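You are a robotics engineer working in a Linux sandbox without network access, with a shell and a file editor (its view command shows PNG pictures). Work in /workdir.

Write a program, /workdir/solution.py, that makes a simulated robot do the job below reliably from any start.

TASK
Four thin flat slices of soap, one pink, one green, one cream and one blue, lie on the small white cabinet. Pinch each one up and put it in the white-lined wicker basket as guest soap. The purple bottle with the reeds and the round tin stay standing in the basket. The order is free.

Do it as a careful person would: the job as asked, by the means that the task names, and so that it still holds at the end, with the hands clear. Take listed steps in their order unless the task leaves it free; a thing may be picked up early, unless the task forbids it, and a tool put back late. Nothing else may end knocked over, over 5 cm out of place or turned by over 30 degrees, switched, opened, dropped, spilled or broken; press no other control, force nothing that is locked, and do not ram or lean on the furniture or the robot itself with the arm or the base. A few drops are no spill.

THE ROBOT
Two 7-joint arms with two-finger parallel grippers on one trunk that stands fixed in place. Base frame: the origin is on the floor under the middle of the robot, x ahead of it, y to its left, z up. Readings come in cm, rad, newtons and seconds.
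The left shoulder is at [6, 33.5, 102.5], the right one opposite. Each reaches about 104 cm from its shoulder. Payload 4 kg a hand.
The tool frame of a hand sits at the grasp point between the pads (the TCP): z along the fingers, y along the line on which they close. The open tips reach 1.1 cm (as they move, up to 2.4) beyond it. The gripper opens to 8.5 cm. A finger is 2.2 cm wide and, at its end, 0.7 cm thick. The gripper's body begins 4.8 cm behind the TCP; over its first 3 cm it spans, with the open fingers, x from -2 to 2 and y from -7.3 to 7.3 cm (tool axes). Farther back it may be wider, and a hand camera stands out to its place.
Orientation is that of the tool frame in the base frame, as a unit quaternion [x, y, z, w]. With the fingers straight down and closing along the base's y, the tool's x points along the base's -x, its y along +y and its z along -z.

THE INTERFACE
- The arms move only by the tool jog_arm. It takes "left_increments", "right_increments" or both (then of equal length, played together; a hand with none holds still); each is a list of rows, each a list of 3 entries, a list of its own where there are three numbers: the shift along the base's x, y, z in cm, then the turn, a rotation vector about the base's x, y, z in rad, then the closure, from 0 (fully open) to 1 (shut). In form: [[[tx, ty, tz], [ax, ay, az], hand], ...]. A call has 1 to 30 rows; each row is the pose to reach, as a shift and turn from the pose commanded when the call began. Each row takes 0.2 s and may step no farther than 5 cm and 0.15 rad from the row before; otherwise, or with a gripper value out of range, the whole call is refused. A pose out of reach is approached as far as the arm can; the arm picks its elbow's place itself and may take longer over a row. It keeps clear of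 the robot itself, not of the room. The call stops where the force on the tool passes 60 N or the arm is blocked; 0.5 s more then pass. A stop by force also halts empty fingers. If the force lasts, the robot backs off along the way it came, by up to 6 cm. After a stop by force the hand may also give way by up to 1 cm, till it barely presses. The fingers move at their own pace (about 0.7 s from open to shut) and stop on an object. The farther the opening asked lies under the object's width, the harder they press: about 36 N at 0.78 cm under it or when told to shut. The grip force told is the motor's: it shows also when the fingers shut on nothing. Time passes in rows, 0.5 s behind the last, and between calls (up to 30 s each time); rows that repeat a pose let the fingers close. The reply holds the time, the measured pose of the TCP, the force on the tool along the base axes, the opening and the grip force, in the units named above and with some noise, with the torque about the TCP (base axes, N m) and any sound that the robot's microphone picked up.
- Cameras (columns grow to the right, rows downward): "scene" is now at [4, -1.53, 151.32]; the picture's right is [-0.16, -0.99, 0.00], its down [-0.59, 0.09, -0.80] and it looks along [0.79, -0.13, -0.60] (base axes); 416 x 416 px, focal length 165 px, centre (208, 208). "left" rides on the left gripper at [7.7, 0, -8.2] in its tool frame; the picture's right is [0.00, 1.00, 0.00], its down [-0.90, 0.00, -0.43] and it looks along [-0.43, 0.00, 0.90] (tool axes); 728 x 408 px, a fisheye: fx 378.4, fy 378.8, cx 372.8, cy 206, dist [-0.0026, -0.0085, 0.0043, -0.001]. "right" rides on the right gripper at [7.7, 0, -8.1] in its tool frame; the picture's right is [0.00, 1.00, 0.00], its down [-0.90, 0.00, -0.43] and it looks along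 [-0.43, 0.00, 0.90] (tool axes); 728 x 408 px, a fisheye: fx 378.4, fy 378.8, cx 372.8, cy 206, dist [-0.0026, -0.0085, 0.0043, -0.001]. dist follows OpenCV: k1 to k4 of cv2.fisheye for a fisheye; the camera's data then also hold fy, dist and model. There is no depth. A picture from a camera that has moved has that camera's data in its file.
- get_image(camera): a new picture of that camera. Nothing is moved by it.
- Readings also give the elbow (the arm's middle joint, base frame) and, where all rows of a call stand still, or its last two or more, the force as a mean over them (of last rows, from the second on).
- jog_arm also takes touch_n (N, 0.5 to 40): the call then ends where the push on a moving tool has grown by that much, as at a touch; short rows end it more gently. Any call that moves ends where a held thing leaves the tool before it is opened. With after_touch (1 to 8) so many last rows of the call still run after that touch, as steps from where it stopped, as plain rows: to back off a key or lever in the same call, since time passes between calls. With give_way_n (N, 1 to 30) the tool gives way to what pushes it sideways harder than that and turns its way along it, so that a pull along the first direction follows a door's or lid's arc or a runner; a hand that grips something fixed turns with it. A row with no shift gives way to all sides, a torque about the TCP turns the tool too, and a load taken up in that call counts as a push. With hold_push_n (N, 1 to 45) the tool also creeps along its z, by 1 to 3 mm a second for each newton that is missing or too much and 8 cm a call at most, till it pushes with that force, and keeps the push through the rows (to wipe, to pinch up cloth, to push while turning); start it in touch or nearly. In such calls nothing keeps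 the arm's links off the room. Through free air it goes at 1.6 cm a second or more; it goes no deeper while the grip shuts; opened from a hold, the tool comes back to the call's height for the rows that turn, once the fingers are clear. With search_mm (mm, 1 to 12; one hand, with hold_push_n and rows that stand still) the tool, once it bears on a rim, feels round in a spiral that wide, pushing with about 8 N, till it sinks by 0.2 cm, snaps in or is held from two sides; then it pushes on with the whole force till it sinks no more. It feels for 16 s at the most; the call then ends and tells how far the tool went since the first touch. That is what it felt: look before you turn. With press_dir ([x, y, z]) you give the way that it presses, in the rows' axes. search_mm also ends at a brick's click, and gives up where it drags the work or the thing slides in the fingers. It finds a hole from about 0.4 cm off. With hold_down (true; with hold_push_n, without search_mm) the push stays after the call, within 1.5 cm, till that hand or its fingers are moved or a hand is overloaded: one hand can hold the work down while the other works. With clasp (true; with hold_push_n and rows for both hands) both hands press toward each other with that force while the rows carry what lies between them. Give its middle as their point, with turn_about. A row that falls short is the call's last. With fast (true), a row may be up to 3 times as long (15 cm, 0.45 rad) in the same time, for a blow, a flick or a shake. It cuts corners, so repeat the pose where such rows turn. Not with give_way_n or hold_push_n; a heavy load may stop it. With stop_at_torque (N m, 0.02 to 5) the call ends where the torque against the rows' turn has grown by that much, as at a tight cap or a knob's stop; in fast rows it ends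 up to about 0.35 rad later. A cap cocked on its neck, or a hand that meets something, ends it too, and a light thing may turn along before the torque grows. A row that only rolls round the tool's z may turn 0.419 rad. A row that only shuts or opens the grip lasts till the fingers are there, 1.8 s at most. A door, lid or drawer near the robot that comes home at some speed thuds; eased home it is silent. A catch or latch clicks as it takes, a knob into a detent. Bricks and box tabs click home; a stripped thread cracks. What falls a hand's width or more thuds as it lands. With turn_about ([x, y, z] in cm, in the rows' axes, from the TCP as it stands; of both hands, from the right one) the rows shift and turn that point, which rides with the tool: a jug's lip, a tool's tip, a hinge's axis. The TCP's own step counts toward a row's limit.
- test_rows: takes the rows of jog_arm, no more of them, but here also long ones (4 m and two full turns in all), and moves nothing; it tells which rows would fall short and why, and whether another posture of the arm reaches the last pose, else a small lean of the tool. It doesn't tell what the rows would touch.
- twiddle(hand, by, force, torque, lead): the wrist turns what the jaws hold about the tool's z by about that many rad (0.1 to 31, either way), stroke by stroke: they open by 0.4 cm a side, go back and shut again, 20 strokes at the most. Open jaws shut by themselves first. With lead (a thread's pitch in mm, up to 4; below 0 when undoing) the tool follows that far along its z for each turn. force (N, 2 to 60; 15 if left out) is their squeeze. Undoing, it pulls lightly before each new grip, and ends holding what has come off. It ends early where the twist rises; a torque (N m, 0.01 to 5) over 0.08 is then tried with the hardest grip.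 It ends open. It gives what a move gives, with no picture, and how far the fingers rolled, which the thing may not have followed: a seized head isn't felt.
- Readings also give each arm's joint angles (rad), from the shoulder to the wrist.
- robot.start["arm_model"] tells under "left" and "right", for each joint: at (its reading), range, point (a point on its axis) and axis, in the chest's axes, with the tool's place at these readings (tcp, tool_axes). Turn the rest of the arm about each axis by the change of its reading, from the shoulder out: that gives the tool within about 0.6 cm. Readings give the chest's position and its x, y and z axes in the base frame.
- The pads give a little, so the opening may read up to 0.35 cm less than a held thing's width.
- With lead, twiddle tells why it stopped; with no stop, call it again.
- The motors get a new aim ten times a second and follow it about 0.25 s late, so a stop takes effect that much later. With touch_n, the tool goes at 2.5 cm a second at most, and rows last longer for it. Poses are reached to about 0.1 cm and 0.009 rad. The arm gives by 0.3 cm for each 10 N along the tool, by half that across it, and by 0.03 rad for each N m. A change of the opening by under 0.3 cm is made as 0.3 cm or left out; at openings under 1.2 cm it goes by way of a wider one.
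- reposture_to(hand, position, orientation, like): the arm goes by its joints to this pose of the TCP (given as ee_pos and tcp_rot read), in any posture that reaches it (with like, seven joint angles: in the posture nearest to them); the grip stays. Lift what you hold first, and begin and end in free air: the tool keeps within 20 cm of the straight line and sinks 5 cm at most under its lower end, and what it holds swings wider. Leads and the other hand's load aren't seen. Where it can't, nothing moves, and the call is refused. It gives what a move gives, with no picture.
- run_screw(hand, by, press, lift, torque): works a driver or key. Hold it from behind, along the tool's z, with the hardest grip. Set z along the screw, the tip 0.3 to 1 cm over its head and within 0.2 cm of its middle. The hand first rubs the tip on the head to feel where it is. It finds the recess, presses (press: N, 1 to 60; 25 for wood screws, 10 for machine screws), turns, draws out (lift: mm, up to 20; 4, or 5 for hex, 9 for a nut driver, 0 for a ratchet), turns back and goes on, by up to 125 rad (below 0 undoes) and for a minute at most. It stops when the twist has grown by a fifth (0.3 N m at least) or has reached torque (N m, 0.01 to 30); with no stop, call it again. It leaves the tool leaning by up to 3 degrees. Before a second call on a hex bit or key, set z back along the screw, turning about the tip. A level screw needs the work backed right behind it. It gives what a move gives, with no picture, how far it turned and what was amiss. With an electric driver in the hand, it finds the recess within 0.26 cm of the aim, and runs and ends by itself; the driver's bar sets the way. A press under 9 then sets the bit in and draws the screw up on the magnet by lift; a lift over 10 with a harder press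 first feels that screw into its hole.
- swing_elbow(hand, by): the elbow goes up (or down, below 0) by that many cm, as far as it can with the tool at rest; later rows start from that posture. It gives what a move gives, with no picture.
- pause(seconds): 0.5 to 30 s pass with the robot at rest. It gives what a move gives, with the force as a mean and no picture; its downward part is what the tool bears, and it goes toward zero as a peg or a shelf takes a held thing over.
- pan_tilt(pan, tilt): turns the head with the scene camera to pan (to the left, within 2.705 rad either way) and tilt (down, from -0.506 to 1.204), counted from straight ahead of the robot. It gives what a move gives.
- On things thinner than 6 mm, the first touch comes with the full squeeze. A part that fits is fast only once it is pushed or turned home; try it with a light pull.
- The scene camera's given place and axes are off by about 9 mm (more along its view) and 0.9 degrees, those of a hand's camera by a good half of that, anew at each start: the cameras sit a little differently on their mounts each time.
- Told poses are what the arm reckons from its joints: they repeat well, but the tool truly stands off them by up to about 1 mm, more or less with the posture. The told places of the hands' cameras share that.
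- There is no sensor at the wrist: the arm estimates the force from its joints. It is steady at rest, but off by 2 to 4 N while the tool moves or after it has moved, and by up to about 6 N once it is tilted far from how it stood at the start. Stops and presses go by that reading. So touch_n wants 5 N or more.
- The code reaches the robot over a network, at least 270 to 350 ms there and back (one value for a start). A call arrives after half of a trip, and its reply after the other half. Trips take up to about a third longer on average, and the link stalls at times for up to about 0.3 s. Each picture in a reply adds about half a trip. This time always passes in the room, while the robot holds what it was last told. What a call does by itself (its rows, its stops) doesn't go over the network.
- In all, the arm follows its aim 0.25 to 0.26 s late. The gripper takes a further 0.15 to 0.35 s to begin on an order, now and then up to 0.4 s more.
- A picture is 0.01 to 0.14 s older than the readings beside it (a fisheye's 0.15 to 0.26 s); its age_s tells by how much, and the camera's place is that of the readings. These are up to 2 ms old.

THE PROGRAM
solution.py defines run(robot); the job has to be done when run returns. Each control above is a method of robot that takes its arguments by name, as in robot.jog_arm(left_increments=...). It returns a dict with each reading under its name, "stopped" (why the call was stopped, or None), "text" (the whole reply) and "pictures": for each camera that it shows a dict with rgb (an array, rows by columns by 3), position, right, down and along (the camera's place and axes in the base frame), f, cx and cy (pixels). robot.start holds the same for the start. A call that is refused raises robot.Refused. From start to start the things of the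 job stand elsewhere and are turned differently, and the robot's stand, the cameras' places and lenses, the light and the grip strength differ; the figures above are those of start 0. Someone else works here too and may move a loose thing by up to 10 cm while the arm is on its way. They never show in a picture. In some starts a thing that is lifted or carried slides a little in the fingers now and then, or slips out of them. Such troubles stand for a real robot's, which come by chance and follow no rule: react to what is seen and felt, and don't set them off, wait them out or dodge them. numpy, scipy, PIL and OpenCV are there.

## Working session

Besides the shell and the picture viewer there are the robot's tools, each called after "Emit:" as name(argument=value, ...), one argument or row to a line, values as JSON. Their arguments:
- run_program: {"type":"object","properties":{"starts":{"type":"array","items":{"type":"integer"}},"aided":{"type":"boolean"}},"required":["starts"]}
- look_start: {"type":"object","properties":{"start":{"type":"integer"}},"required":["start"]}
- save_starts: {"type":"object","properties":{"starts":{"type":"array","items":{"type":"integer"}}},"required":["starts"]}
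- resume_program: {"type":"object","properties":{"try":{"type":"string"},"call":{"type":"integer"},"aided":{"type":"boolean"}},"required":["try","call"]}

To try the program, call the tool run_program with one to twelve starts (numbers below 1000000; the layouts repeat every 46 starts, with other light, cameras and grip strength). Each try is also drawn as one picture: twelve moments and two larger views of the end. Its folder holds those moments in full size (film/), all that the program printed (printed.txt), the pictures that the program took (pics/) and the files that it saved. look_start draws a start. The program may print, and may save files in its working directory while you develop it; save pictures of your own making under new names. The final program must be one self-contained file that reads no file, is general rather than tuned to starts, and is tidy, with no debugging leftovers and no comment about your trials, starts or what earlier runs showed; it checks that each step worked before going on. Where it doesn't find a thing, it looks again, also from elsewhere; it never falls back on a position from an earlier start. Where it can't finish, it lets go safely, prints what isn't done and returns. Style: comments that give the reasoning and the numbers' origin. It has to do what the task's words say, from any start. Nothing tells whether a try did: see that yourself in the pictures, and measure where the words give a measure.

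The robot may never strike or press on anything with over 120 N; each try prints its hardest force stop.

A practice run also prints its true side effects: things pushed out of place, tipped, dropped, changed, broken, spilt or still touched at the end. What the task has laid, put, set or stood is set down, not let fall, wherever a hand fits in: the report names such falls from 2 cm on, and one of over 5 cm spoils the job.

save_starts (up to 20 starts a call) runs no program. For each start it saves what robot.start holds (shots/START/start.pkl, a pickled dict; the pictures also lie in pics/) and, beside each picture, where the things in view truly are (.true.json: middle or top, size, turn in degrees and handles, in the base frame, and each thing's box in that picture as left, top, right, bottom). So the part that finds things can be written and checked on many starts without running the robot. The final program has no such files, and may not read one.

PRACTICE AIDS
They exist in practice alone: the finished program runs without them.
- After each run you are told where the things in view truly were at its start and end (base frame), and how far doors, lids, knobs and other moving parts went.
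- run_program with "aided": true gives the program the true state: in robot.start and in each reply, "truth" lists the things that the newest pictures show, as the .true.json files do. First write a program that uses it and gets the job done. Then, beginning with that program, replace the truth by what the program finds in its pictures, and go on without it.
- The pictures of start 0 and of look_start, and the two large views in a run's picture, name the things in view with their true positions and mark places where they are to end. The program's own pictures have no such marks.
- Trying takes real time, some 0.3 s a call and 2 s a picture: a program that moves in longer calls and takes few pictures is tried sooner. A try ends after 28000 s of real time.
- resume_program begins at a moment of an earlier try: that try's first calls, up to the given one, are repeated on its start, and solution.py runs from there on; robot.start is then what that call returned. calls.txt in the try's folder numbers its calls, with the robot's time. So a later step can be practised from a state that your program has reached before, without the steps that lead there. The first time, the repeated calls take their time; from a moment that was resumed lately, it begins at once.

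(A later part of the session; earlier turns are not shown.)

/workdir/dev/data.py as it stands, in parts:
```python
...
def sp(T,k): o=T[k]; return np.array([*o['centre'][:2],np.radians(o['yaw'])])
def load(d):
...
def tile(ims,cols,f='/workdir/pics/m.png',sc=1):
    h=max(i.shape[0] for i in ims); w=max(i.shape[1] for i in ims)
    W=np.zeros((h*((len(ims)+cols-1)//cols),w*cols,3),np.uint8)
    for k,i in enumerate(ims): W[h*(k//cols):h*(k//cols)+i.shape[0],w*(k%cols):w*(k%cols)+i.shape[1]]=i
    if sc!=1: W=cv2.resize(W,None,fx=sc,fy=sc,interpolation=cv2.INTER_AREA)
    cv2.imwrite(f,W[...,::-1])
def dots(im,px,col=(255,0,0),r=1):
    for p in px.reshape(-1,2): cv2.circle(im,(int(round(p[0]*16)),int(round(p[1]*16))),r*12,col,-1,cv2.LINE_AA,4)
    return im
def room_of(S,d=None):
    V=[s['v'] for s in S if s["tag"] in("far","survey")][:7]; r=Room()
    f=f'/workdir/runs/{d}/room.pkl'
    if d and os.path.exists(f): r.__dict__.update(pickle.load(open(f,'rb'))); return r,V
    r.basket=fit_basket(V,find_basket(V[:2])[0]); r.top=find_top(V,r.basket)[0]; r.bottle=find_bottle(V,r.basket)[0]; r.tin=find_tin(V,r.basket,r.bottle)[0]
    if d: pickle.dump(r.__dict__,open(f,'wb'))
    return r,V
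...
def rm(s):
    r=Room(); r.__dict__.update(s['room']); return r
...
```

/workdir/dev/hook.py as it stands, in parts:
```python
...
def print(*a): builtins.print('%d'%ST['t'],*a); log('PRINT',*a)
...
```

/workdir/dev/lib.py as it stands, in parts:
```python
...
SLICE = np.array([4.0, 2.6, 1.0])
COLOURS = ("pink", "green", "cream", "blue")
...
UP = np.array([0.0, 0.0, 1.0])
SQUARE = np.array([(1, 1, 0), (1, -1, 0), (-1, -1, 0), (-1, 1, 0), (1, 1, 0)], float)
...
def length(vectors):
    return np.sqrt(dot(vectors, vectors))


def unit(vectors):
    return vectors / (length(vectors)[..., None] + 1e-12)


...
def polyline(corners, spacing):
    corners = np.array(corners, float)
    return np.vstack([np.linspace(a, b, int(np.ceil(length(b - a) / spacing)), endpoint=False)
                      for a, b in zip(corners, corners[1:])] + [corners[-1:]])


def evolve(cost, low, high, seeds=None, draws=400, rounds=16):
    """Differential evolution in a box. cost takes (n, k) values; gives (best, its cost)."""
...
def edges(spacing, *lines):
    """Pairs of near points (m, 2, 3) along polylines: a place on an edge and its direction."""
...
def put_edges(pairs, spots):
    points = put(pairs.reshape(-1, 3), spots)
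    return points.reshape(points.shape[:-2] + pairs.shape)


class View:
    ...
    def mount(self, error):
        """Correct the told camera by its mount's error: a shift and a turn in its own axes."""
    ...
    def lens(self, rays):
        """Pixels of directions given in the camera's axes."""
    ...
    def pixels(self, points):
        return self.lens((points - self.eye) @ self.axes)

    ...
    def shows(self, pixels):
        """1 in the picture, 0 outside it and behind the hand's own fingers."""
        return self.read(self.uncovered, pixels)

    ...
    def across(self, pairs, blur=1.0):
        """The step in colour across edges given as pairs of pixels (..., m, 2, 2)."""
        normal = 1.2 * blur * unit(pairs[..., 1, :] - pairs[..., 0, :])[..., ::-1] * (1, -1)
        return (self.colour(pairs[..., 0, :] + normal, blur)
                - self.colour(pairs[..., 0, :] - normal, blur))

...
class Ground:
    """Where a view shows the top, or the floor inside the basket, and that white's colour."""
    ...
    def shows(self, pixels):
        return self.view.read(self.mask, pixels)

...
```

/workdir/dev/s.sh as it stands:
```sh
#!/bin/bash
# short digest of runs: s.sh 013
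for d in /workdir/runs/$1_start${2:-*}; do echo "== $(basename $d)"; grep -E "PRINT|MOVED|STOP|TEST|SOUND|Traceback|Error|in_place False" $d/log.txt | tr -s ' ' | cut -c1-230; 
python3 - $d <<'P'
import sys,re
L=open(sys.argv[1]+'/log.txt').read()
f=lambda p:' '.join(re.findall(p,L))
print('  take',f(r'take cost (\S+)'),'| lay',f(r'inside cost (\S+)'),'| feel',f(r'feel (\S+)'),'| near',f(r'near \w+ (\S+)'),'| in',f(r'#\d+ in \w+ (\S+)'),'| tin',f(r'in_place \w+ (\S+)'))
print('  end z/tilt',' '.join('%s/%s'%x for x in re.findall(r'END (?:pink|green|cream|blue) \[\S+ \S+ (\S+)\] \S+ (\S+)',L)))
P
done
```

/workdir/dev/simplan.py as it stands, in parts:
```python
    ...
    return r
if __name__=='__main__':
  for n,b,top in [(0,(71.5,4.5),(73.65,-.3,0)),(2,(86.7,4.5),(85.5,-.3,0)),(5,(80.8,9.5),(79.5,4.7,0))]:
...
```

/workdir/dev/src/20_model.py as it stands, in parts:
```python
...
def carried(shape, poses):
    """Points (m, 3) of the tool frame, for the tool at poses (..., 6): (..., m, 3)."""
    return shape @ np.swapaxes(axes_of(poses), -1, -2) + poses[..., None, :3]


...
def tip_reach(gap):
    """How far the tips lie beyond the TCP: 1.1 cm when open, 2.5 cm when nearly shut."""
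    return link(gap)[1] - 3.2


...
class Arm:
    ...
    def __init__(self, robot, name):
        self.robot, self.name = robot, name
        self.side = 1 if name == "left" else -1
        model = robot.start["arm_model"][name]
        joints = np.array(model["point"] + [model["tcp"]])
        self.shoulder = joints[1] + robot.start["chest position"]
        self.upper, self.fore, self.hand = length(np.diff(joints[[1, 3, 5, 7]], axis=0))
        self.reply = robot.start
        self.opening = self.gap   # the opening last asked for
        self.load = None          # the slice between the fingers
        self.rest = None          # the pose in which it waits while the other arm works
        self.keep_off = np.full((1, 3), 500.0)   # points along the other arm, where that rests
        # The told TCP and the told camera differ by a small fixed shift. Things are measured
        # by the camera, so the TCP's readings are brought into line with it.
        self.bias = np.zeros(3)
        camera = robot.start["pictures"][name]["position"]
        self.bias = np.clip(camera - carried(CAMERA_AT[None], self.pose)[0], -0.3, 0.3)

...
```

Emit:
run_program(
  starts=[1,3,9,10,25,28],
  aided=true,
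)

```text
start 1: the program ran to its end; ended at 392 s after 171 calls; force stops 0; side effects: none; picture: runs/013_start1/film.png
truly, at the start (base frame, cm): soap end middle [77.6, -20.1, 78.7], turned 52.0 degrees; wicker basket top [70.6, -0.5, 78.7], turned 0.0 degrees; soap end middle [67.1, -15.4, 78.7], turned -111.0 degrees; soap end middle [70.0, -21.6, 78.7], turned 137.0 degrees; soap end middle [82.8, 12.0, 78.7], turned 92.0 degrees; diffuser flower middle [74.2, -5.6, 88.9], turned -20.0 degrees; patterned tin middle [69.6, 1.0, 82.9], turned -12.0 degrees; diffuser reed middle [74.2, -3.7, 90.0], turned -155.0 degrees; diffuser reed middle [73.8, -4.2, 89.8], turned -110.0 degrees; diffuser reed middle [74.9, -3.7, 90.2], turned 160.0 degrees; diffuser reed middle [73.8, -4.9, 89.6], turned -65.0 degrees; diffuser reed middle [75.0, -5.3, 90.8], turned 25.0 degrees; diffuser reed middle [75.4, -4.2, 90.4], turned 115.0 degrees; diffuser reed middle [75.4, -4.8, 90.6], turned 70.0 degrees; wicker basket middle [70.6, -0.5, 82.6], turned 3.0 degrees
truly, at the end (base frame, cm): soap end middle [74.9, 5.7, 80.2], turned 78.0 degrees; wicker basket top [70.7, -0.3, 78.7], turned 0.0 degrees; soap end middle [71.2, 5.6, 79.2], turned -94.0 degrees; soap end middle [75.0, 5.9, 79.2], turned -84.0 degrees; soap end middle [82.8, 12.0, 78.7], turned 92.0 degrees; hair band middle [55.8, 49.5, 85.0], its own corners [[52.5, 49.3, 75.0], [56.7, 49.0, 74.6], [58.7, 50.8, 78.0], [54.2, 50.6, 77.5]], 11% lying open; sweatshirt middle [66.9, 56.8, 98.8], its own corners (two of the hem, then the upper outer ends) [[55.8, 69.8, 58.0], [78.8, 43.5, 69.1], [80.8, 65.3, 127.8], [69.2, 75.3, 126.9]], the middle of its top edge [73.8, 68.8,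 127.8], 25% lying open; basin tap lever middle [75.0, -59.8, 92.1], turned to -0.0 degrees (shut 0.0, open 25.0); toothbrush middle [80.7, -46.9, 89.9], turned -23.0 degrees; toothbrush middle [81.5, -43.1, 90.0], turned -59.0 degrees; toothbrush middle [82.5, -46.9, 89.8], turned 29.0 degrees; tongue cleaner middle [82.7, -42.0, 91.3], turned 1.0 degrees; toothbrush holder middle [80.2, -44.5, 84.9], turned 0.0 degrees; pop-up plug middle [63.9, -59.5, 71.7], slid to -0.0 (shut 0.0, open 1.1); soap pump middle [79.4, -68.6, 93.5], slid to -0.0 (shut 0.0, open 1.1); patterned tin middle [69.8, 1.2, 82.9], turned -12.0 degrees
truly, parts that move: basin tap lever turns from 0 (shut) to 25 (open) degrees: -0 at the start, -0 to -0 on the way, -0 at the end; tap head turns from -40 (shut) to 40 (open) degrees: -0 at the start, -0 to -0 on the way, -0 at the end; pop-up plug slides from 0 (shut) to 11 (open) mm: -0 at the start, -0 to -0 on the way, -0 at the end; soap pump slides from 0 (shut) to 11 (open) mm: -0 at the start, -0 to -0 on the way, -0 at the end
254 Trouble: the pink slice lies otherwise than thought.
268 Trouble: the pink slice is not where it was.
285 Trouble: the pink slice lies otherwise than thought.
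299 Trouble: the pink slice lies otherwise than thought.
368 Trouble: no hand gets at the blue slice.
368 Trouble: no hand gets at the blue slice.
368 Trouble: no hand gets at the blue slice.
368 Trouble: no hand gets at the blue slice.
368 Trouble: no hand gets at the blue slice.
368 Trouble: no hand gets at the blue slice.
391 Not in the basket: blue.

start 3: the program ran to its end; ended at 409 s after 182 calls; force stops 0; side effects: none; picture: runs/013_start3/film.png
truly, at the start (base frame, cm): soap end middle [87.1, -15.5, 78.7], turned -73.0 degrees; soap end middle [76.8, -18.1, 78.7], turned 36.0 degrees; soap end middle [77.1, -12.7, 78.7], turned 175.0 degrees; soap end middle [82.7, 16.7, 78.7], turned 90.0 degrees
truly, at the end (base frame, cm): soap end middle [87.5, 11.2, 80.7], turned -82.0 degrees; soap end middle [86.0, 11.7, 79.2], turned 5.0 degrees; soap end middle [89.9, 10.2, 79.2], turned 96.0 degrees; soap end middle [90.1, 9.8, 80.2], turned 100.0 degrees; hair band middle [65.8, 54.5, 85.0], its own corners [[62.5, 54.3, 75.0], [66.7, 54.0, 74.6], [68.7, 55.8, 78.0], [64.2, 55.6, 77.5]], 11% lying open; sweatshirt middle [76.9, 61.8, 98.8], its own corners (two of the hem, then the upper outer ends) [[65.8, 74.8, 58.0], [88.8, 48.5, 69.1], [90.8, 70.3, 127.8], [79.2, 80.3, 126.9]], the middle of its top edge [83.8, 73.8, 127.8], 25% lying open; basin tap lever middle [85.0, -54.8, 92.1], turned to -0.0 degrees (shut 0.0, open 25.0)
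truly, parts that move: basin tap lever turns from 0 (shut) to 25 (open) degrees: -0 at the start, -0 to -0 on the way, -0 at the end; pop-up plug slides from 0 (shut) to 11 (open) mm: -0 at the start, -0 to -0 on the way, -0 at the end
409 All four are in the basket.

start 9: the program ran to its end; ended at 358 s after 167 calls; force stops 0; side effects: none; picture: runs/013_start9/film.png
truly, at the start (base frame, cm): soap end middle [79.0, -22.9, 78.7], turned 160.0 degrees; soap end middle [72.9, -19.4, 78.7], turned -90.0 degrees; soap end middle [85.6, -14.4, 78.7], turned 38.0 degrees; soap end middle [73.0, 12.5, 78.7], turned 2.0 degrees
truly, at the end (base frame, cm): soap end middle [87.1, 2.0, 79.2], turned -101.0 degrees; wicker basket top [81.9, -0.5, 78.7], turned 0.0 degrees; soap end middle [80.2, 6.7, 79.2], turned -99.0 degrees; soap end middle [84.9, 6.4, 80.2], turned 67.0 degrees; soap end middle [84.5, 5.8, 79.2], turned 6.0 degrees; hair band middle [60.8, 49.5, 85.0], its own corners [[57.5, 49.3, 75.0], [61.7, 49.0, 74.6], [63.7, 50.8, 78.0], [59.2, 50.6, 77.5]], 11% lying open; sweatshirt middle [71.9, 56.8, 98.8], its own corners (two of the hem, then the upper outer ends) [[60.8, 69.8, 58.0], [83.8, 43.5, 69.1], [85.8, 65.3, 127.8], [74.2, 75.3, 126.9]], the middle of its top edge [78.8, 68.8, 127.8], 25% lying open; basin tap lever middle [80.0, -59.8, 92.1], turned to -0.0 degrees (shut 0.0, open 25.0); toothbrush middle [85.7, -46.9, 89.9], turned -23.0 degrees
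truly, parts that move: basin tap lever turns from 0 (shut) to 25 (open) degrees: -0 at the start, -0 to -0 on the way, -0 at the end; tap head turns from -40 (shut) to 40 (open) degrees: -0 at the start, -0 to -0 on the way, -0 at the end
357 All four are in the basket.

start 10: the program ran to its end; ended at 375 s after 172 calls; force stops 0; side effects: none; picture: runs/013_start10/film.png
truly, at the start (base frame, cm): soap end middle [72.8, -11.1, 78.7], turned -87.0 degrees; wicker basket top [60.5, 9.5, 78.7], turned 0.0 degrees; soap end middle [59.1, -13.1, 78.7], turned 164.0 degrees; soap end middle [66.9, -4.3, 78.7], turned -14.0 degrees; soap end middle [58.0, 21.7, 78.7], turned 90.0 degrees; diffuser flower middle [64.1, 4.4, 88.9], turned -20.0 degrees; toothbrush middle [71.5, -33.1, 90.0], turned -59.0 degrees; diffuser reed middle [64.9, 4.7, 90.8], turned 25.0 degrees; diffuser reed middle [63.7, 5.1, 89.6], turned -65.0 degrees; toothbrush middle [70.7, -36.9, 89.9], turned -23.0 degrees; tongue cleaner middle [72.7, -32.0, 91.3], turned 1.0 degrees; diffuser reed middle [63.7, 5.8, 89.8], turned -110.0 degrees; diffuser reed middle [65.3, 5.2, 90.6], turned 70.0 degrees; diffuser reed middle [64.1, 6.3, 90.0], turned -155.0 degrees; diffuser reed middle [65.3, 5.8, 90.4], turned 115.0 degrees; diffuser reed middle [64.8, 6.3, 90.2], turned 160.0 degrees
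truly, at the end (base frame, cm): wicker basket top [60.8, 9.9, 78.7], turned -1.0 degrees; soap end middle [64.3, 15.6, 80.2], turned -7.0 degrees; soap end middle [62.1, 16.2, 79.2], turned 95.0 degrees; basin tap lever middle [65.0, -49.8, 92.1], turned to -0.0 degrees (shut 0.0, open 25.0); sweatshirt middle [56.9, 66.8, 98.8], its own corners (two of the hem, then the upper outer ends) [[45.8, 79.8, 58.0], [68.8, 53.5, 69.1], [70.8, 75.3, 127.8], [59.2, 85.3, 126.9]], the middle of its top edge [63.8, 78.8, 127.8], 25% lying open; tap head middle [69.3, -49.8, 90.9], turned to -0.0 degrees (shut -40.0, open 40.0); toothbrush middle [70.7, -36.9, 89.9], turned -23.0 degrees; hair band middle [45.8, 59.5, 85.0], its own corners [[42.5, 59.3, 75.0], [46.7, 59.0, 74.6], [48.7, 60.8, 78.0], [44.2, 60.6, 77.5]], 11% lying open; toothbrush middle [72.5, -36.9, 89.8], turned 29.0 degrees; toothbrush middle [71.5, -33.1, 90.0], turned -59.0 degrees; soap pump middle [69.4, -58.6, 93.5], slid to -0.0 (shut 0.0, open 1.1); tongue cleaner middle [72.7, -32.0, 91.3], turned 1.0 degrees; empty toothpaste tube middle [72.2, -42.5, 87.5], turned -90.0 degrees; toothbrush holder middle [70.2, -34.5, 84.9], turned 0.0 degrees; soap dispenser middle [69.8, -58.6, 85.7], turned -90.0 degrees; pop-up plug middle [53.9, -49.5, 71.7], slid to -0.0 (shut 0.0, open 1.1)
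truly, parts that move: basin tap lever turns from 0 (shut) to 25 (open) degrees: -0 at the start, -0 to -0 on the way, -0 at the end; tap head turns from -40 (shut) to 40 (open) degrees: -0 at the start, -0 to -0 on the way, -0 at the end; soap pump slides from 0 (shut) to 11 (open) mm: -0 at the start, -0 to -0 on the way, -0 at the end; pop-up plug slides from 0 (shut) to 11 (open) mm: -0 at the start, -0 to -0 on the way, -0 at the end
374 All four are in the basket.

start 25: the program ran to its end; ended at 325 s after 148 calls; force stops 0; side effects: none; picture: runs/013_start25/film.png
truly, at the start (base frame, cm): soap end middle [69.1, 53.8, 78.7], turned -28.0 degrees; soap end middle [76.4, 54.1, 78.7], turned -26.0 degrees; soap end middle [61.9, 44.6, 78.7], turned 111.0 degrees; soap end middle [47.2, 70.8, 78.7], turned 135.0 degrees; diffuser flower middle [63.8, 62.9, 88.9], turned 25.0 degrees
truly, at the end (base frame, cm): soap end middle [65.9, 42.8, 78.7], turned 12.0 degrees; sweatshirt middle [10.7, 98.1, 98.8], its own corners (two of the hem, then the upper outer ends) [[-6.3, 99.4, 58.0], [28.5, 97.0, 69.1], [14.5, 113.9, 127.8], [-0.7, 112.8, 126.9]], the middle of its top edge [7.1, 111.4, 127.8], 25% lying open; hair band middle [8.0, 85.1, 85.0], its own corners [[5.8, 82.6, 75.0], [9.0, 85.3, 74.6], [9.2, 88.0, 78.0], [6.1, 84.7, 77.5]], 11% lying open; patterned tin middle [55.9, 64.3, 82.9], turned 33.0 degrees; spotted scarf middle [13.4, 90.4, 72.3], its own corners [[10.1, 85.8, 49.8], [15.8, 92.3, 49.3], [17.1, 94.6, 53.1], [10.2, 89.2, 52.9]], 3% lying open; diffuser flower middle [63.8, 62.9, 88.9], turned 25.0 degrees; wicker basket middle [57.6, 64.0, 82.6], turned 48.0 degrees
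270 Trouble: no free way for the left hand.
270 Trouble: no free way for the left hand.
270 Trouble: no free way for the left hand.
270 Trouble: no free way for the left hand.
270 Trouble: no free way for the left hand.
270 Trouble: no free way for the left hand.
325 Not in the basket: green.

start 28: the program ran to its end; ended at 357 s after 157 calls; force stops 0; side effects: none; picture: runs/013_start28/film.png
truly, at the start (base frame, cm): soap end middle [87.5, -16.7, 78.7], turned 174.0 degrees; soap end middle [85.6, -9.6, 78.7], turned -16.0 degrees; soap end middle [78.5, -16.2, 78.7], turned 138.0 degrees; soap end middle [84.2, 17.8, 78.7], turned -180.0 degrees
truly, at the end (base frame, cm): soap end middle [85.2, 11.2, 79.2], turned 84.0 degrees; soap end middle [88.1, 9.4, 79.2], turned -101.0 degrees; soap end middle [88.0, 10.6, 80.2], turned 168.0 degrees; hair band middle [65.8, 54.5, 85.0], its own corners [[62.5, 54.3, 75.0], [66.7, 54.0, 74.6], [68.7, 55.8, 78.0], [64.2, 55.6, 77.5]], 11% lying open; sweatshirt middle [76.9, 61.8, 98.8], its own corners (two of the hem, then the upper outer ends) [[65.8, 74.8, 58.0], [88.8, 48.5, 69.1], [90.8, 70.3, 127.8], [79.2, 80.3, 126.9]], the middle of its top edge [83.8, 73.8, 127.8], 25% lying open; basin tap lever middle [85.0, -54.8, 92.1], turned to -0.0 degrees (shut 0.0, open 25.0)
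truly, parts that move: basin tap lever turns from 0 (shut) to 25 (open) degrees: -0 at the start, -0 to -0 on the way, -0 at the end
286 Trouble: the green slice lies otherwise than thought.
299 Trouble: the green slice lies otherwise than thought.
312 Trouble: the green slice lies otherwise than thought.
325 Trouble: the green slice lies otherwise than thought.
337 Trouble: the green slice lies otherwise than thought.
350 Trouble: the green slice lies otherwise than thought.
356 Not in the basket: green.
```

```bash
cd /workdir/dev && ./s.sh 013 | grep -v "PRINT"; echo; awk '$1>=238 && $1<=372' ../runs/013_start1/log.txt | tr -s ' ' | cut -c1-200 | grep -v "laying\|grip" | uniq | head -32; echo; awk '$1>=262 && $1<=315' ../runs/013_start28/log.txt | tr -s ' ' | cut -c1-200 | grep -v "laying\|grip"; echo;  awk '$1>=240 && $1<=272' ../runs/013_start25/log.txt | tr -s ' ' | cut -c1-200 | head -14
```

```text
== 013_start1
 206.7 tin_in_place False 0.51
 368.1 MOVED green [71.6, 5.5, 79.2] -93.0 -> [71.2, 5.6, 79.2] -94.0 0
  take 0.00 0.00 0.02 | lay 0.57 1.21 1.93 | feel -0.08 -0.24 -0.10 -0.02 -0.08 -0.27 | near 0.77 0.69 0.80 0.17 0.79 0.80 0.80 | in 0.80 0.81 0.79 | tin 0.57 0.51 0.70 0.57
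  end z/tilt 80.2/0 79.2/0 79.2/0 78.7/0
== 013_start10
 138.2 MOVED tin [59.5, 11.0, 82.9] -12.0 -> [59.8, 11.4, 82.9] -13.0 0
 138.2 MOVED bottle [64.5, 5.5, 84.1] -20.0 -> [64.7, 5.8, 84.1] -21.0 0
 138.2 MOVED basket [60.5, 9.5, 82.6] 3.0 -> [60.8, 9.9, 82.6] 2.0 0
 176.0 tin_in_place False 0.51
  take 0.00 0.09 0.46 2.81 | lay 0.47 0.84 2.02 2.21 | feel -0.08 -0.28 0.00 0.06 -0.05 -0.00 -0.00 0.08 | near 0.81 0.77 0.69 0.81 | in 0.79 0.81 0.81 0.80 | tin 0.72 0.51 0.65 0.74 0.59
  end z/tilt 79.2/0 79.2/0 80.2/0 79.2/0
== 013_start25
  take 0.00 0.30 0.05 2.72 | lay 0.56 1.33 1.76 | feel -0.05 -0.16 -0.08 -0.06 -0.07 -0.03 -0.05 0.08 | near 0.69 0.79 0.79 0.78 | in 0.81 0.80 0.80 | tin 0.68 0.72 0.65
  end z/tilt 79.2/0 81.2/2 79.2/0 80.2/0
== 013_start28
  take 0.16 0.53 1.65 | lay 0.67 2.31 2.07 | feel 0.03 -0.02 -0.01 0.18 -0.00 -0.05 | near 0.77 0.80 0.80 0.80 0.75 0.81 0.74 0.81 0.75 | in 0.80 0.80 0.79 | tin 0.65 0.66 0.62
  end z/tilt 79.2/0 78.7/0 79.2/0 80.2/0
== 013_start3
 264.1 MOVED green [87.0, 11.5, 79.8] 9.0 -> [86.0, 11.6, 79.2] 5.0 0
 338.4 MOVED pink [76.3, -17.3, 81.2] -35.0 -> [76.5, -17.0, 78.7] -35.0 0
 387.2 MOVED blue [89.7, 9.8, 80.2] 100.0 -> [90.1, 9.8, 80.2] 100.0 0
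  take 0.18 0.53 1.19 0.44 0.14 | lay 0.61 1.92 2.21 3.49 | feel -0.06 0.01 -0.03 -0.03 -0.08 0.61 -0.04 0.01 -0.05 0.19 | near 0.80 0.59 0.80 0.80 0.79 | in 0.76 0.78 0.80 0.76 | tin 0.76 0.66 0.80 0.79
  end z/tilt 80.7/28 79.2/0 79.2/0 80.2/0
== 013_start9
 328.3 MOVED pink [86.5, 3.9, 79.2] -107.0 -> [87.1, 2.0, 79.2] -101.0 0
 328.3 MOVED green [81.4, 6.6, 79.7] -92.0 -> [80.2, 6.7, 79.2] -99.0 0
 328.3 MOVED blue [84.6, 6.3, 79.9] 3.0 -> [84.5, 5.8, 79.2] 6.0 0
  take 0.32 0.35 0.00 0.55 | lay 0.99 1.40 5.40 5.80 | feel -0.20 0.68 -0.18 0.18 -0.03 -0.83 -0.01 -0.75 | near 0.69 0.68 0.81 0.71 | in 0.80 0.78 0.52 0.59 | tin 0.84 0.61 0.72 0.72
  end z/tilt 79.2/0 79.2/0 80.2/0 79.2/0

 241.6 #13 top green 0.00 | blue 0.61 [83.78 11.68 1.79] err 1.03/0.19 dz 0.0 tilt 0 | pink 0.42 [ 78.18 -21.21 0.87] err 1.25/0.03 dz 0.0 tilt 0 |
 241.6 #13 in green 0.81 [72.31 5.2 1.56] err 0.77/0.04 dz 0.0 tilt 0 |
 241.6 hover pink right q 0 cost 0.08 [ 78.18 -21.21 0.87 78.2 ] [ 11. -11. -312.]
 254.6 #14 near pink 0.80 [ 77.01 -20.13 0.9 ] err 0.59/0.01 dz 0.0 tilt 0 |
 254.6 PRINT Trouble: the pink slice lies otherwise than thought.
 254.6 hover pink right q 2 cost 0.04 [ 77.01 -20.13 0.9 78.2 ] [ 11. -9. -128.]
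 268.4 #15 near pink 0.17 |
 268.4 PRINT Trouble: the pink slice is not where it was.
 268.4 search pink
 272.9 #16 top pink 0.80 [ 78.3 -21.03 0.91] err 1.16/0.00 dz 0.0 tilt 0 | blue 0.00 |
 272.9 hover pink right q 3 cost 0.37 [ 78.3 -21.03 0.91 78.2 ] [ -6. -8. -38.]
 285.6 #17 near pink 0.79 [ 77.61 -19.52 0.89] err 0.58/0.02 dz 0.0 tilt 0 |
 285.6 PRINT Trouble: the pink slice lies otherwise than thought.
 285.6 hover pink right q 1 cost 0.47 [ 77.61 -19.52 0.89 78.2 ] [ -14. -18. -220.]
 299.4 #18 near pink 0.80 [ 77.55 -20.72 0.9 ] err 0.63/0.01 dz 0.0 tilt 0 |
 299.4 PRINT Trouble: the pink slice lies otherwise than thought.
 299.4 hover pink right q 0 cost 0.03 [ 77.55 -20.72 0.9 78.2 ] [ 10. -8. -309.]
 309.4 #19 near pink 0.80 [ 77.1 -20.12 0.92] err 0.50/0.01 dz 0.0 tilt 0 |
 309.4 take cost 0.02 [ 7. -5. -308.]
 319.4 feel -0.08 [-2.0, -0.8, 4.6] gap 3.78 NO TOUCH
 325.7 over pink
 334.6 inhand [-0.33 0.07 0.25] tilt 31 gap 2.61
 334.6 tin_in_place True 0.57
 334.6 lay right inside cost 1.93 [4.57 6.17] [74.83 5.73 1.37 79.7 ] [ 4. -31. -279.]
 346.2 feel -0.27 [-0.6, 0.7, 1.4] gap 2.61 stopped in row 21 (right hand): the force on the tool change
 354.7 search pink
 368.1 MOVED green [71.6, 5.5, 79.2] -93.0 -> [71.2, 5.6, 79.2] -94.0 0
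 368.1 #21 top pink 0.01 | blue 0.62 [82.77 11.78 1.43] err 0.22/0.17 dz 0.0 tilt 0 |
 368.1 #21 in pink 0.79 [74.93 5.64 1.29] err 0.07/0.07 dz 0.0 tilt 0 |
 368.1 PRINT Trouble: no hand gets at the blue slice.

 269.0 #15 top green 0.00 | blue 0.00 |
 269.0 #15 in blue 0.79 [88.15 10.45 3. ] err 0.21/0.07 dz 0.0 tilt 0 |
 269.0 hover green right q 3 cost 0.91 [85.11 -9.29 2.82 78.2 ] [ 33. -13. -290.]
 286.6 #16 near green 0.80 [ 84.99 -10.42 2.81] err 1.02/0.05 dz 0.0 tilt 0 |
 286.6 PRINT Trouble: the green slice lies otherwise than thought.
 286.6 hover green right q 1 cost 0.64 [ 84.99 -10.42 2.81 78.2 ] [ 31. -13. -113.]
 299.2 #17 near green 0.75 [85.9 -9.43 2.84] err 0.34/0.02 dz 0.0 tilt 0 |
 299.2 PRINT Trouble: the green slice lies otherwise than thought.
 299.2 hover green right q 3 cost 0.99 [85.9 -9.43 2.84 78.2 ] [ 33. -15. -293.]
 312.1 #18 near green 0.81 [ 85.05 -10.37 2.81] err 0.95/0.05 dz 0.0 tilt 0 |
 312.1 PRINT Trouble: the green slice lies otherwise than thought.
 312.1 hover green right q 1 cost 0.66 [ 85.05 -10.37 2.81 78.2 ] [ 30. -13. -113.]

 243.7 #15 top green 0.00 | blue 0.00 |
 243.7 #15 in blue 0.80 [56.42 70.19 2.28] err 0.12/0.02 dz 0.0 tilt 0 |
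 243.7 laying [ 2.15 411.83]
 243.7 hover green left q 3 cost 2.81 [76.67 54.4 2.62 78.2 ] [ 17. -16. 45.]
 254.1 #16 near green 0.78 [76.33 54.18 2.74] err 0.10/0.06 dz 0.0 tilt 0 |
 254.1 take cost 2.72 [ 17. -14. 51.]
 264.3 feel -0.05 [-0.3, 1.1, 0.2] gap 5.21 stopped in row 15 (left hand): the force on the tool changed
 267.8 grip 3.2 -> 4.17 23.0
 270.4 over green
 270.4 laying [ 2.6 411.83]
 270.4 PRINT Trouble: no free way for the left hand.
 270.4 over green
 270.4 laying [ 2.6 411.83]
 270.4 PRINT Trouble: no free way for the left hand.
```

```bash
cd /workdir/dev && cat > t7.py <<'E'
from data import *
import sys
usual=np.array([.3,.3,.55,.0055,.0055,.0055])
def outline_slice(v,spot):
    core=SLICE/2-.3; line=put_edges(edges(.5,SQUARE*core)+(spot[3]+.5)*UP,spot[:3])
    g=unit(np.cross(v.eye-line[:,0],line[:,1]-line[:,0])); return line+(.3*g+np.sign(g[:,2:])*core[2]*UP)[:,None]
def true_mount(S,cam):
    items=[]; R=[rm(s) for s in S if s.get('room') and s['room']['tin'] is not None]
    r=R[0] if R else room_of(S)[0]
    for s in S:
        if s['cam']!=cam: continue
        v=s['v']; T=s['truth']; g=[Ground(v,r,False),Ground(v,r,True)]; P=[]
        for c in COLOURS:
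            o=T[c]
            if o['tilt']>2 or s['tag']=='over '+c: continue
            spot=np.r_[sp(T,c),o['centre'][2]-.5]; L=outline_slice(v,spot); P.append(L[g[int(spot[3]>78.4)].shows(v.pixels(L[:,0]))>.9])
        P=np.vstack(P)
        if len(P)<5: continue
        told=np.stack([v.picture[k] for k in('right','down','along')],1)
        items.append((v,(P.reshape(-1,3)-v.picture['position'])@told))
    def cost(e,blur):
        Rm=Rotation.from_rotvec(e[:,3:]).as_matrix(); t=0;n=0
        for v,rays in items:
            pairs=v.lens((rays-e[:,None,:3])@Rm).reshape(len(e),-1,2,2); t=t+np.tanh(length(v.across(pairs,blur)*(1,2,2))/.25).sum(1); n+=len(rays)/2
        return .001*((e/usual)**2).sum(1)-t/n
    e=np.zeros(6)
    for blur,w in((5,3.5),(2.5,1.5),(1.2,.8)): e,c=evolve(lambda x:cost(x,blur),e-w*usual,e+w*usual,e[None],draws=1000,rounds=30)
    return e,c
if __name__=='__main__':
  for d in sys.argv[1:]:
    S=load(d); M=pickle.load(open(f'/workdir/runs/{d}/mount.pkl','rb')); G={}
    for cam in('left','right'):
        e,c=true_mount(S,cam); G[cam]=e; k=np.r_[1,1,1,100,100,100]; print(d[4:],cam[0],'true',e*k,'%.2f'%c,'est',M[cam]*k)
    pickle.dump(G,open(f'/workdir/runs/{d}/true_mount.pkl','wb'))
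E
(python3 t7.py 013_start{1,3,9,10} > /tmp/a.txt &  python3 t7.py 013_start{25,28} 012_start{0,2} > /tmp/b.txt; wait); cat /tmp/a.txt /tmp/b.txt; python3 -c "
from data import *
ims=[]
for d,ix in (('013_start1',(1,2,14)),('013_start28',(1,2,16))):
    S=load(d); M=pickle.load(open(f'/workdir/runs/{d}/mount.pkl','rb'))
    for i in ix:
        s=S[i]; v=s['v']; im=v.picture['rgb'].copy(); g=s['gap']; t=tip_reach(g)
        P=np.vstack([polyline([(1.1,k*g/2,t-3.75),(1.1,k*g/2,t),(-1.1,k*g/2,t),(-1.1,k*g/2,t-3.75)],.3) for k in(-1,1)])
        dots(im,v.pixels(carried(P,s['pose'])),(255,0,0),1); ims.append(im[150:,120:620]); print(s['cam'],end=' ')
tile(ims,3)"
```

```text
start1 l true [ 0.45 -0.33 -0.75  1.06  0.57 -0.7 ] -0.57 est [ 0.57 -0.57 -0.63  0.25  0.01 -0.39]
start1 r true [ 0.06 -0.12 -0.23  0.08  0.09 -0.27] -0.58 est [ 0.35 -0.49 -1.32 -0.    0.73  0.47]
start3 l true [ 0.3  -0.01 -0.72 -0.1   0.6   0.39] -0.55 est [ 0.17  0.03 -0.64  0.4   0.6   0.65]
start3 r true [ 0.69  0.29 -1.04  0.14 -0.01  0.03] -0.49 est [ 0.64  0.07 -0.43  0.08  0.34 -0.62]
start9 l true [-0.31  0.83  1.    0.64 -0.25 -0.31] -0.61 est [-0.27  0.58  1.21  0.43 -0.33 -0.53]
start9 r true [ 0.05 -0.04 -0.84 -0.48 -0.04 -0.63] -0.61 est [-0.13 -0.08 -0.62 -0.02  0.22 -0.56]
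start10 l true [-0.19 -0.57 -0.29  0.61 -0.01 -0.75] -0.71 est [-0.1  -0.57 -0.07  0.33 -0.29 -0.4 ]
start10 r true [ 0.02 -0.11 -1.2   0.57  0.4  -0.19] -0.65 est [ 0.1  -0.26 -1.03  0.31  0.05 -0.12]
start25 l true [ 0.2  -0.57 -0.37 -1.48  0.35  0.51] -0.55 est [ 0.17 -0.45 -0.18 -0.29  0.38  0.51]
start25 r true [-0.05 -0.37 -0.47  0.68  0.28  0.33] -0.49 est [-0.28  0.05 -0.82  0.7  -0.15  0.16]
start28 l true [-0.37 -0.01 -0.4  -0.3   0.54  0.58] -0.59 est [-0.26 -0.07 -0.17 -0.08  0.24  0.71]
start28 r true [-0.27 -0.31 -0.55 -0.08  1.3   0.35] -0.55 est [ 0.21 -0.68 -1.49  0.18  0.34  0.18]
start0 l true [-0.45 -0.15 -0.07 -0.22 -0.7   0.76] -0.63 est [-0.55  0.08  0.27  0.3  -0.34  0.27]
start0 r true [ 0.06  0.22 -1.08  0.27  0.9  -0.07] -0.47 est [ 0.06  0.35 -0.9   0.05  0.26  0.85]
start2 l true [ 0.07 -0.2  -0.13 -0.39  0.17  0.51] -0.67 est [ 0.12 -0.25 -0.06 -0.2   0.19  0.43]
start2 r true [ 0.11 -0.33 -0.74  0.16 -0.3  -0.21] -0.57 est [ 0.07 -0.28 -0.65  0.32 -0.09 -0.35]
right left right right right right 
```

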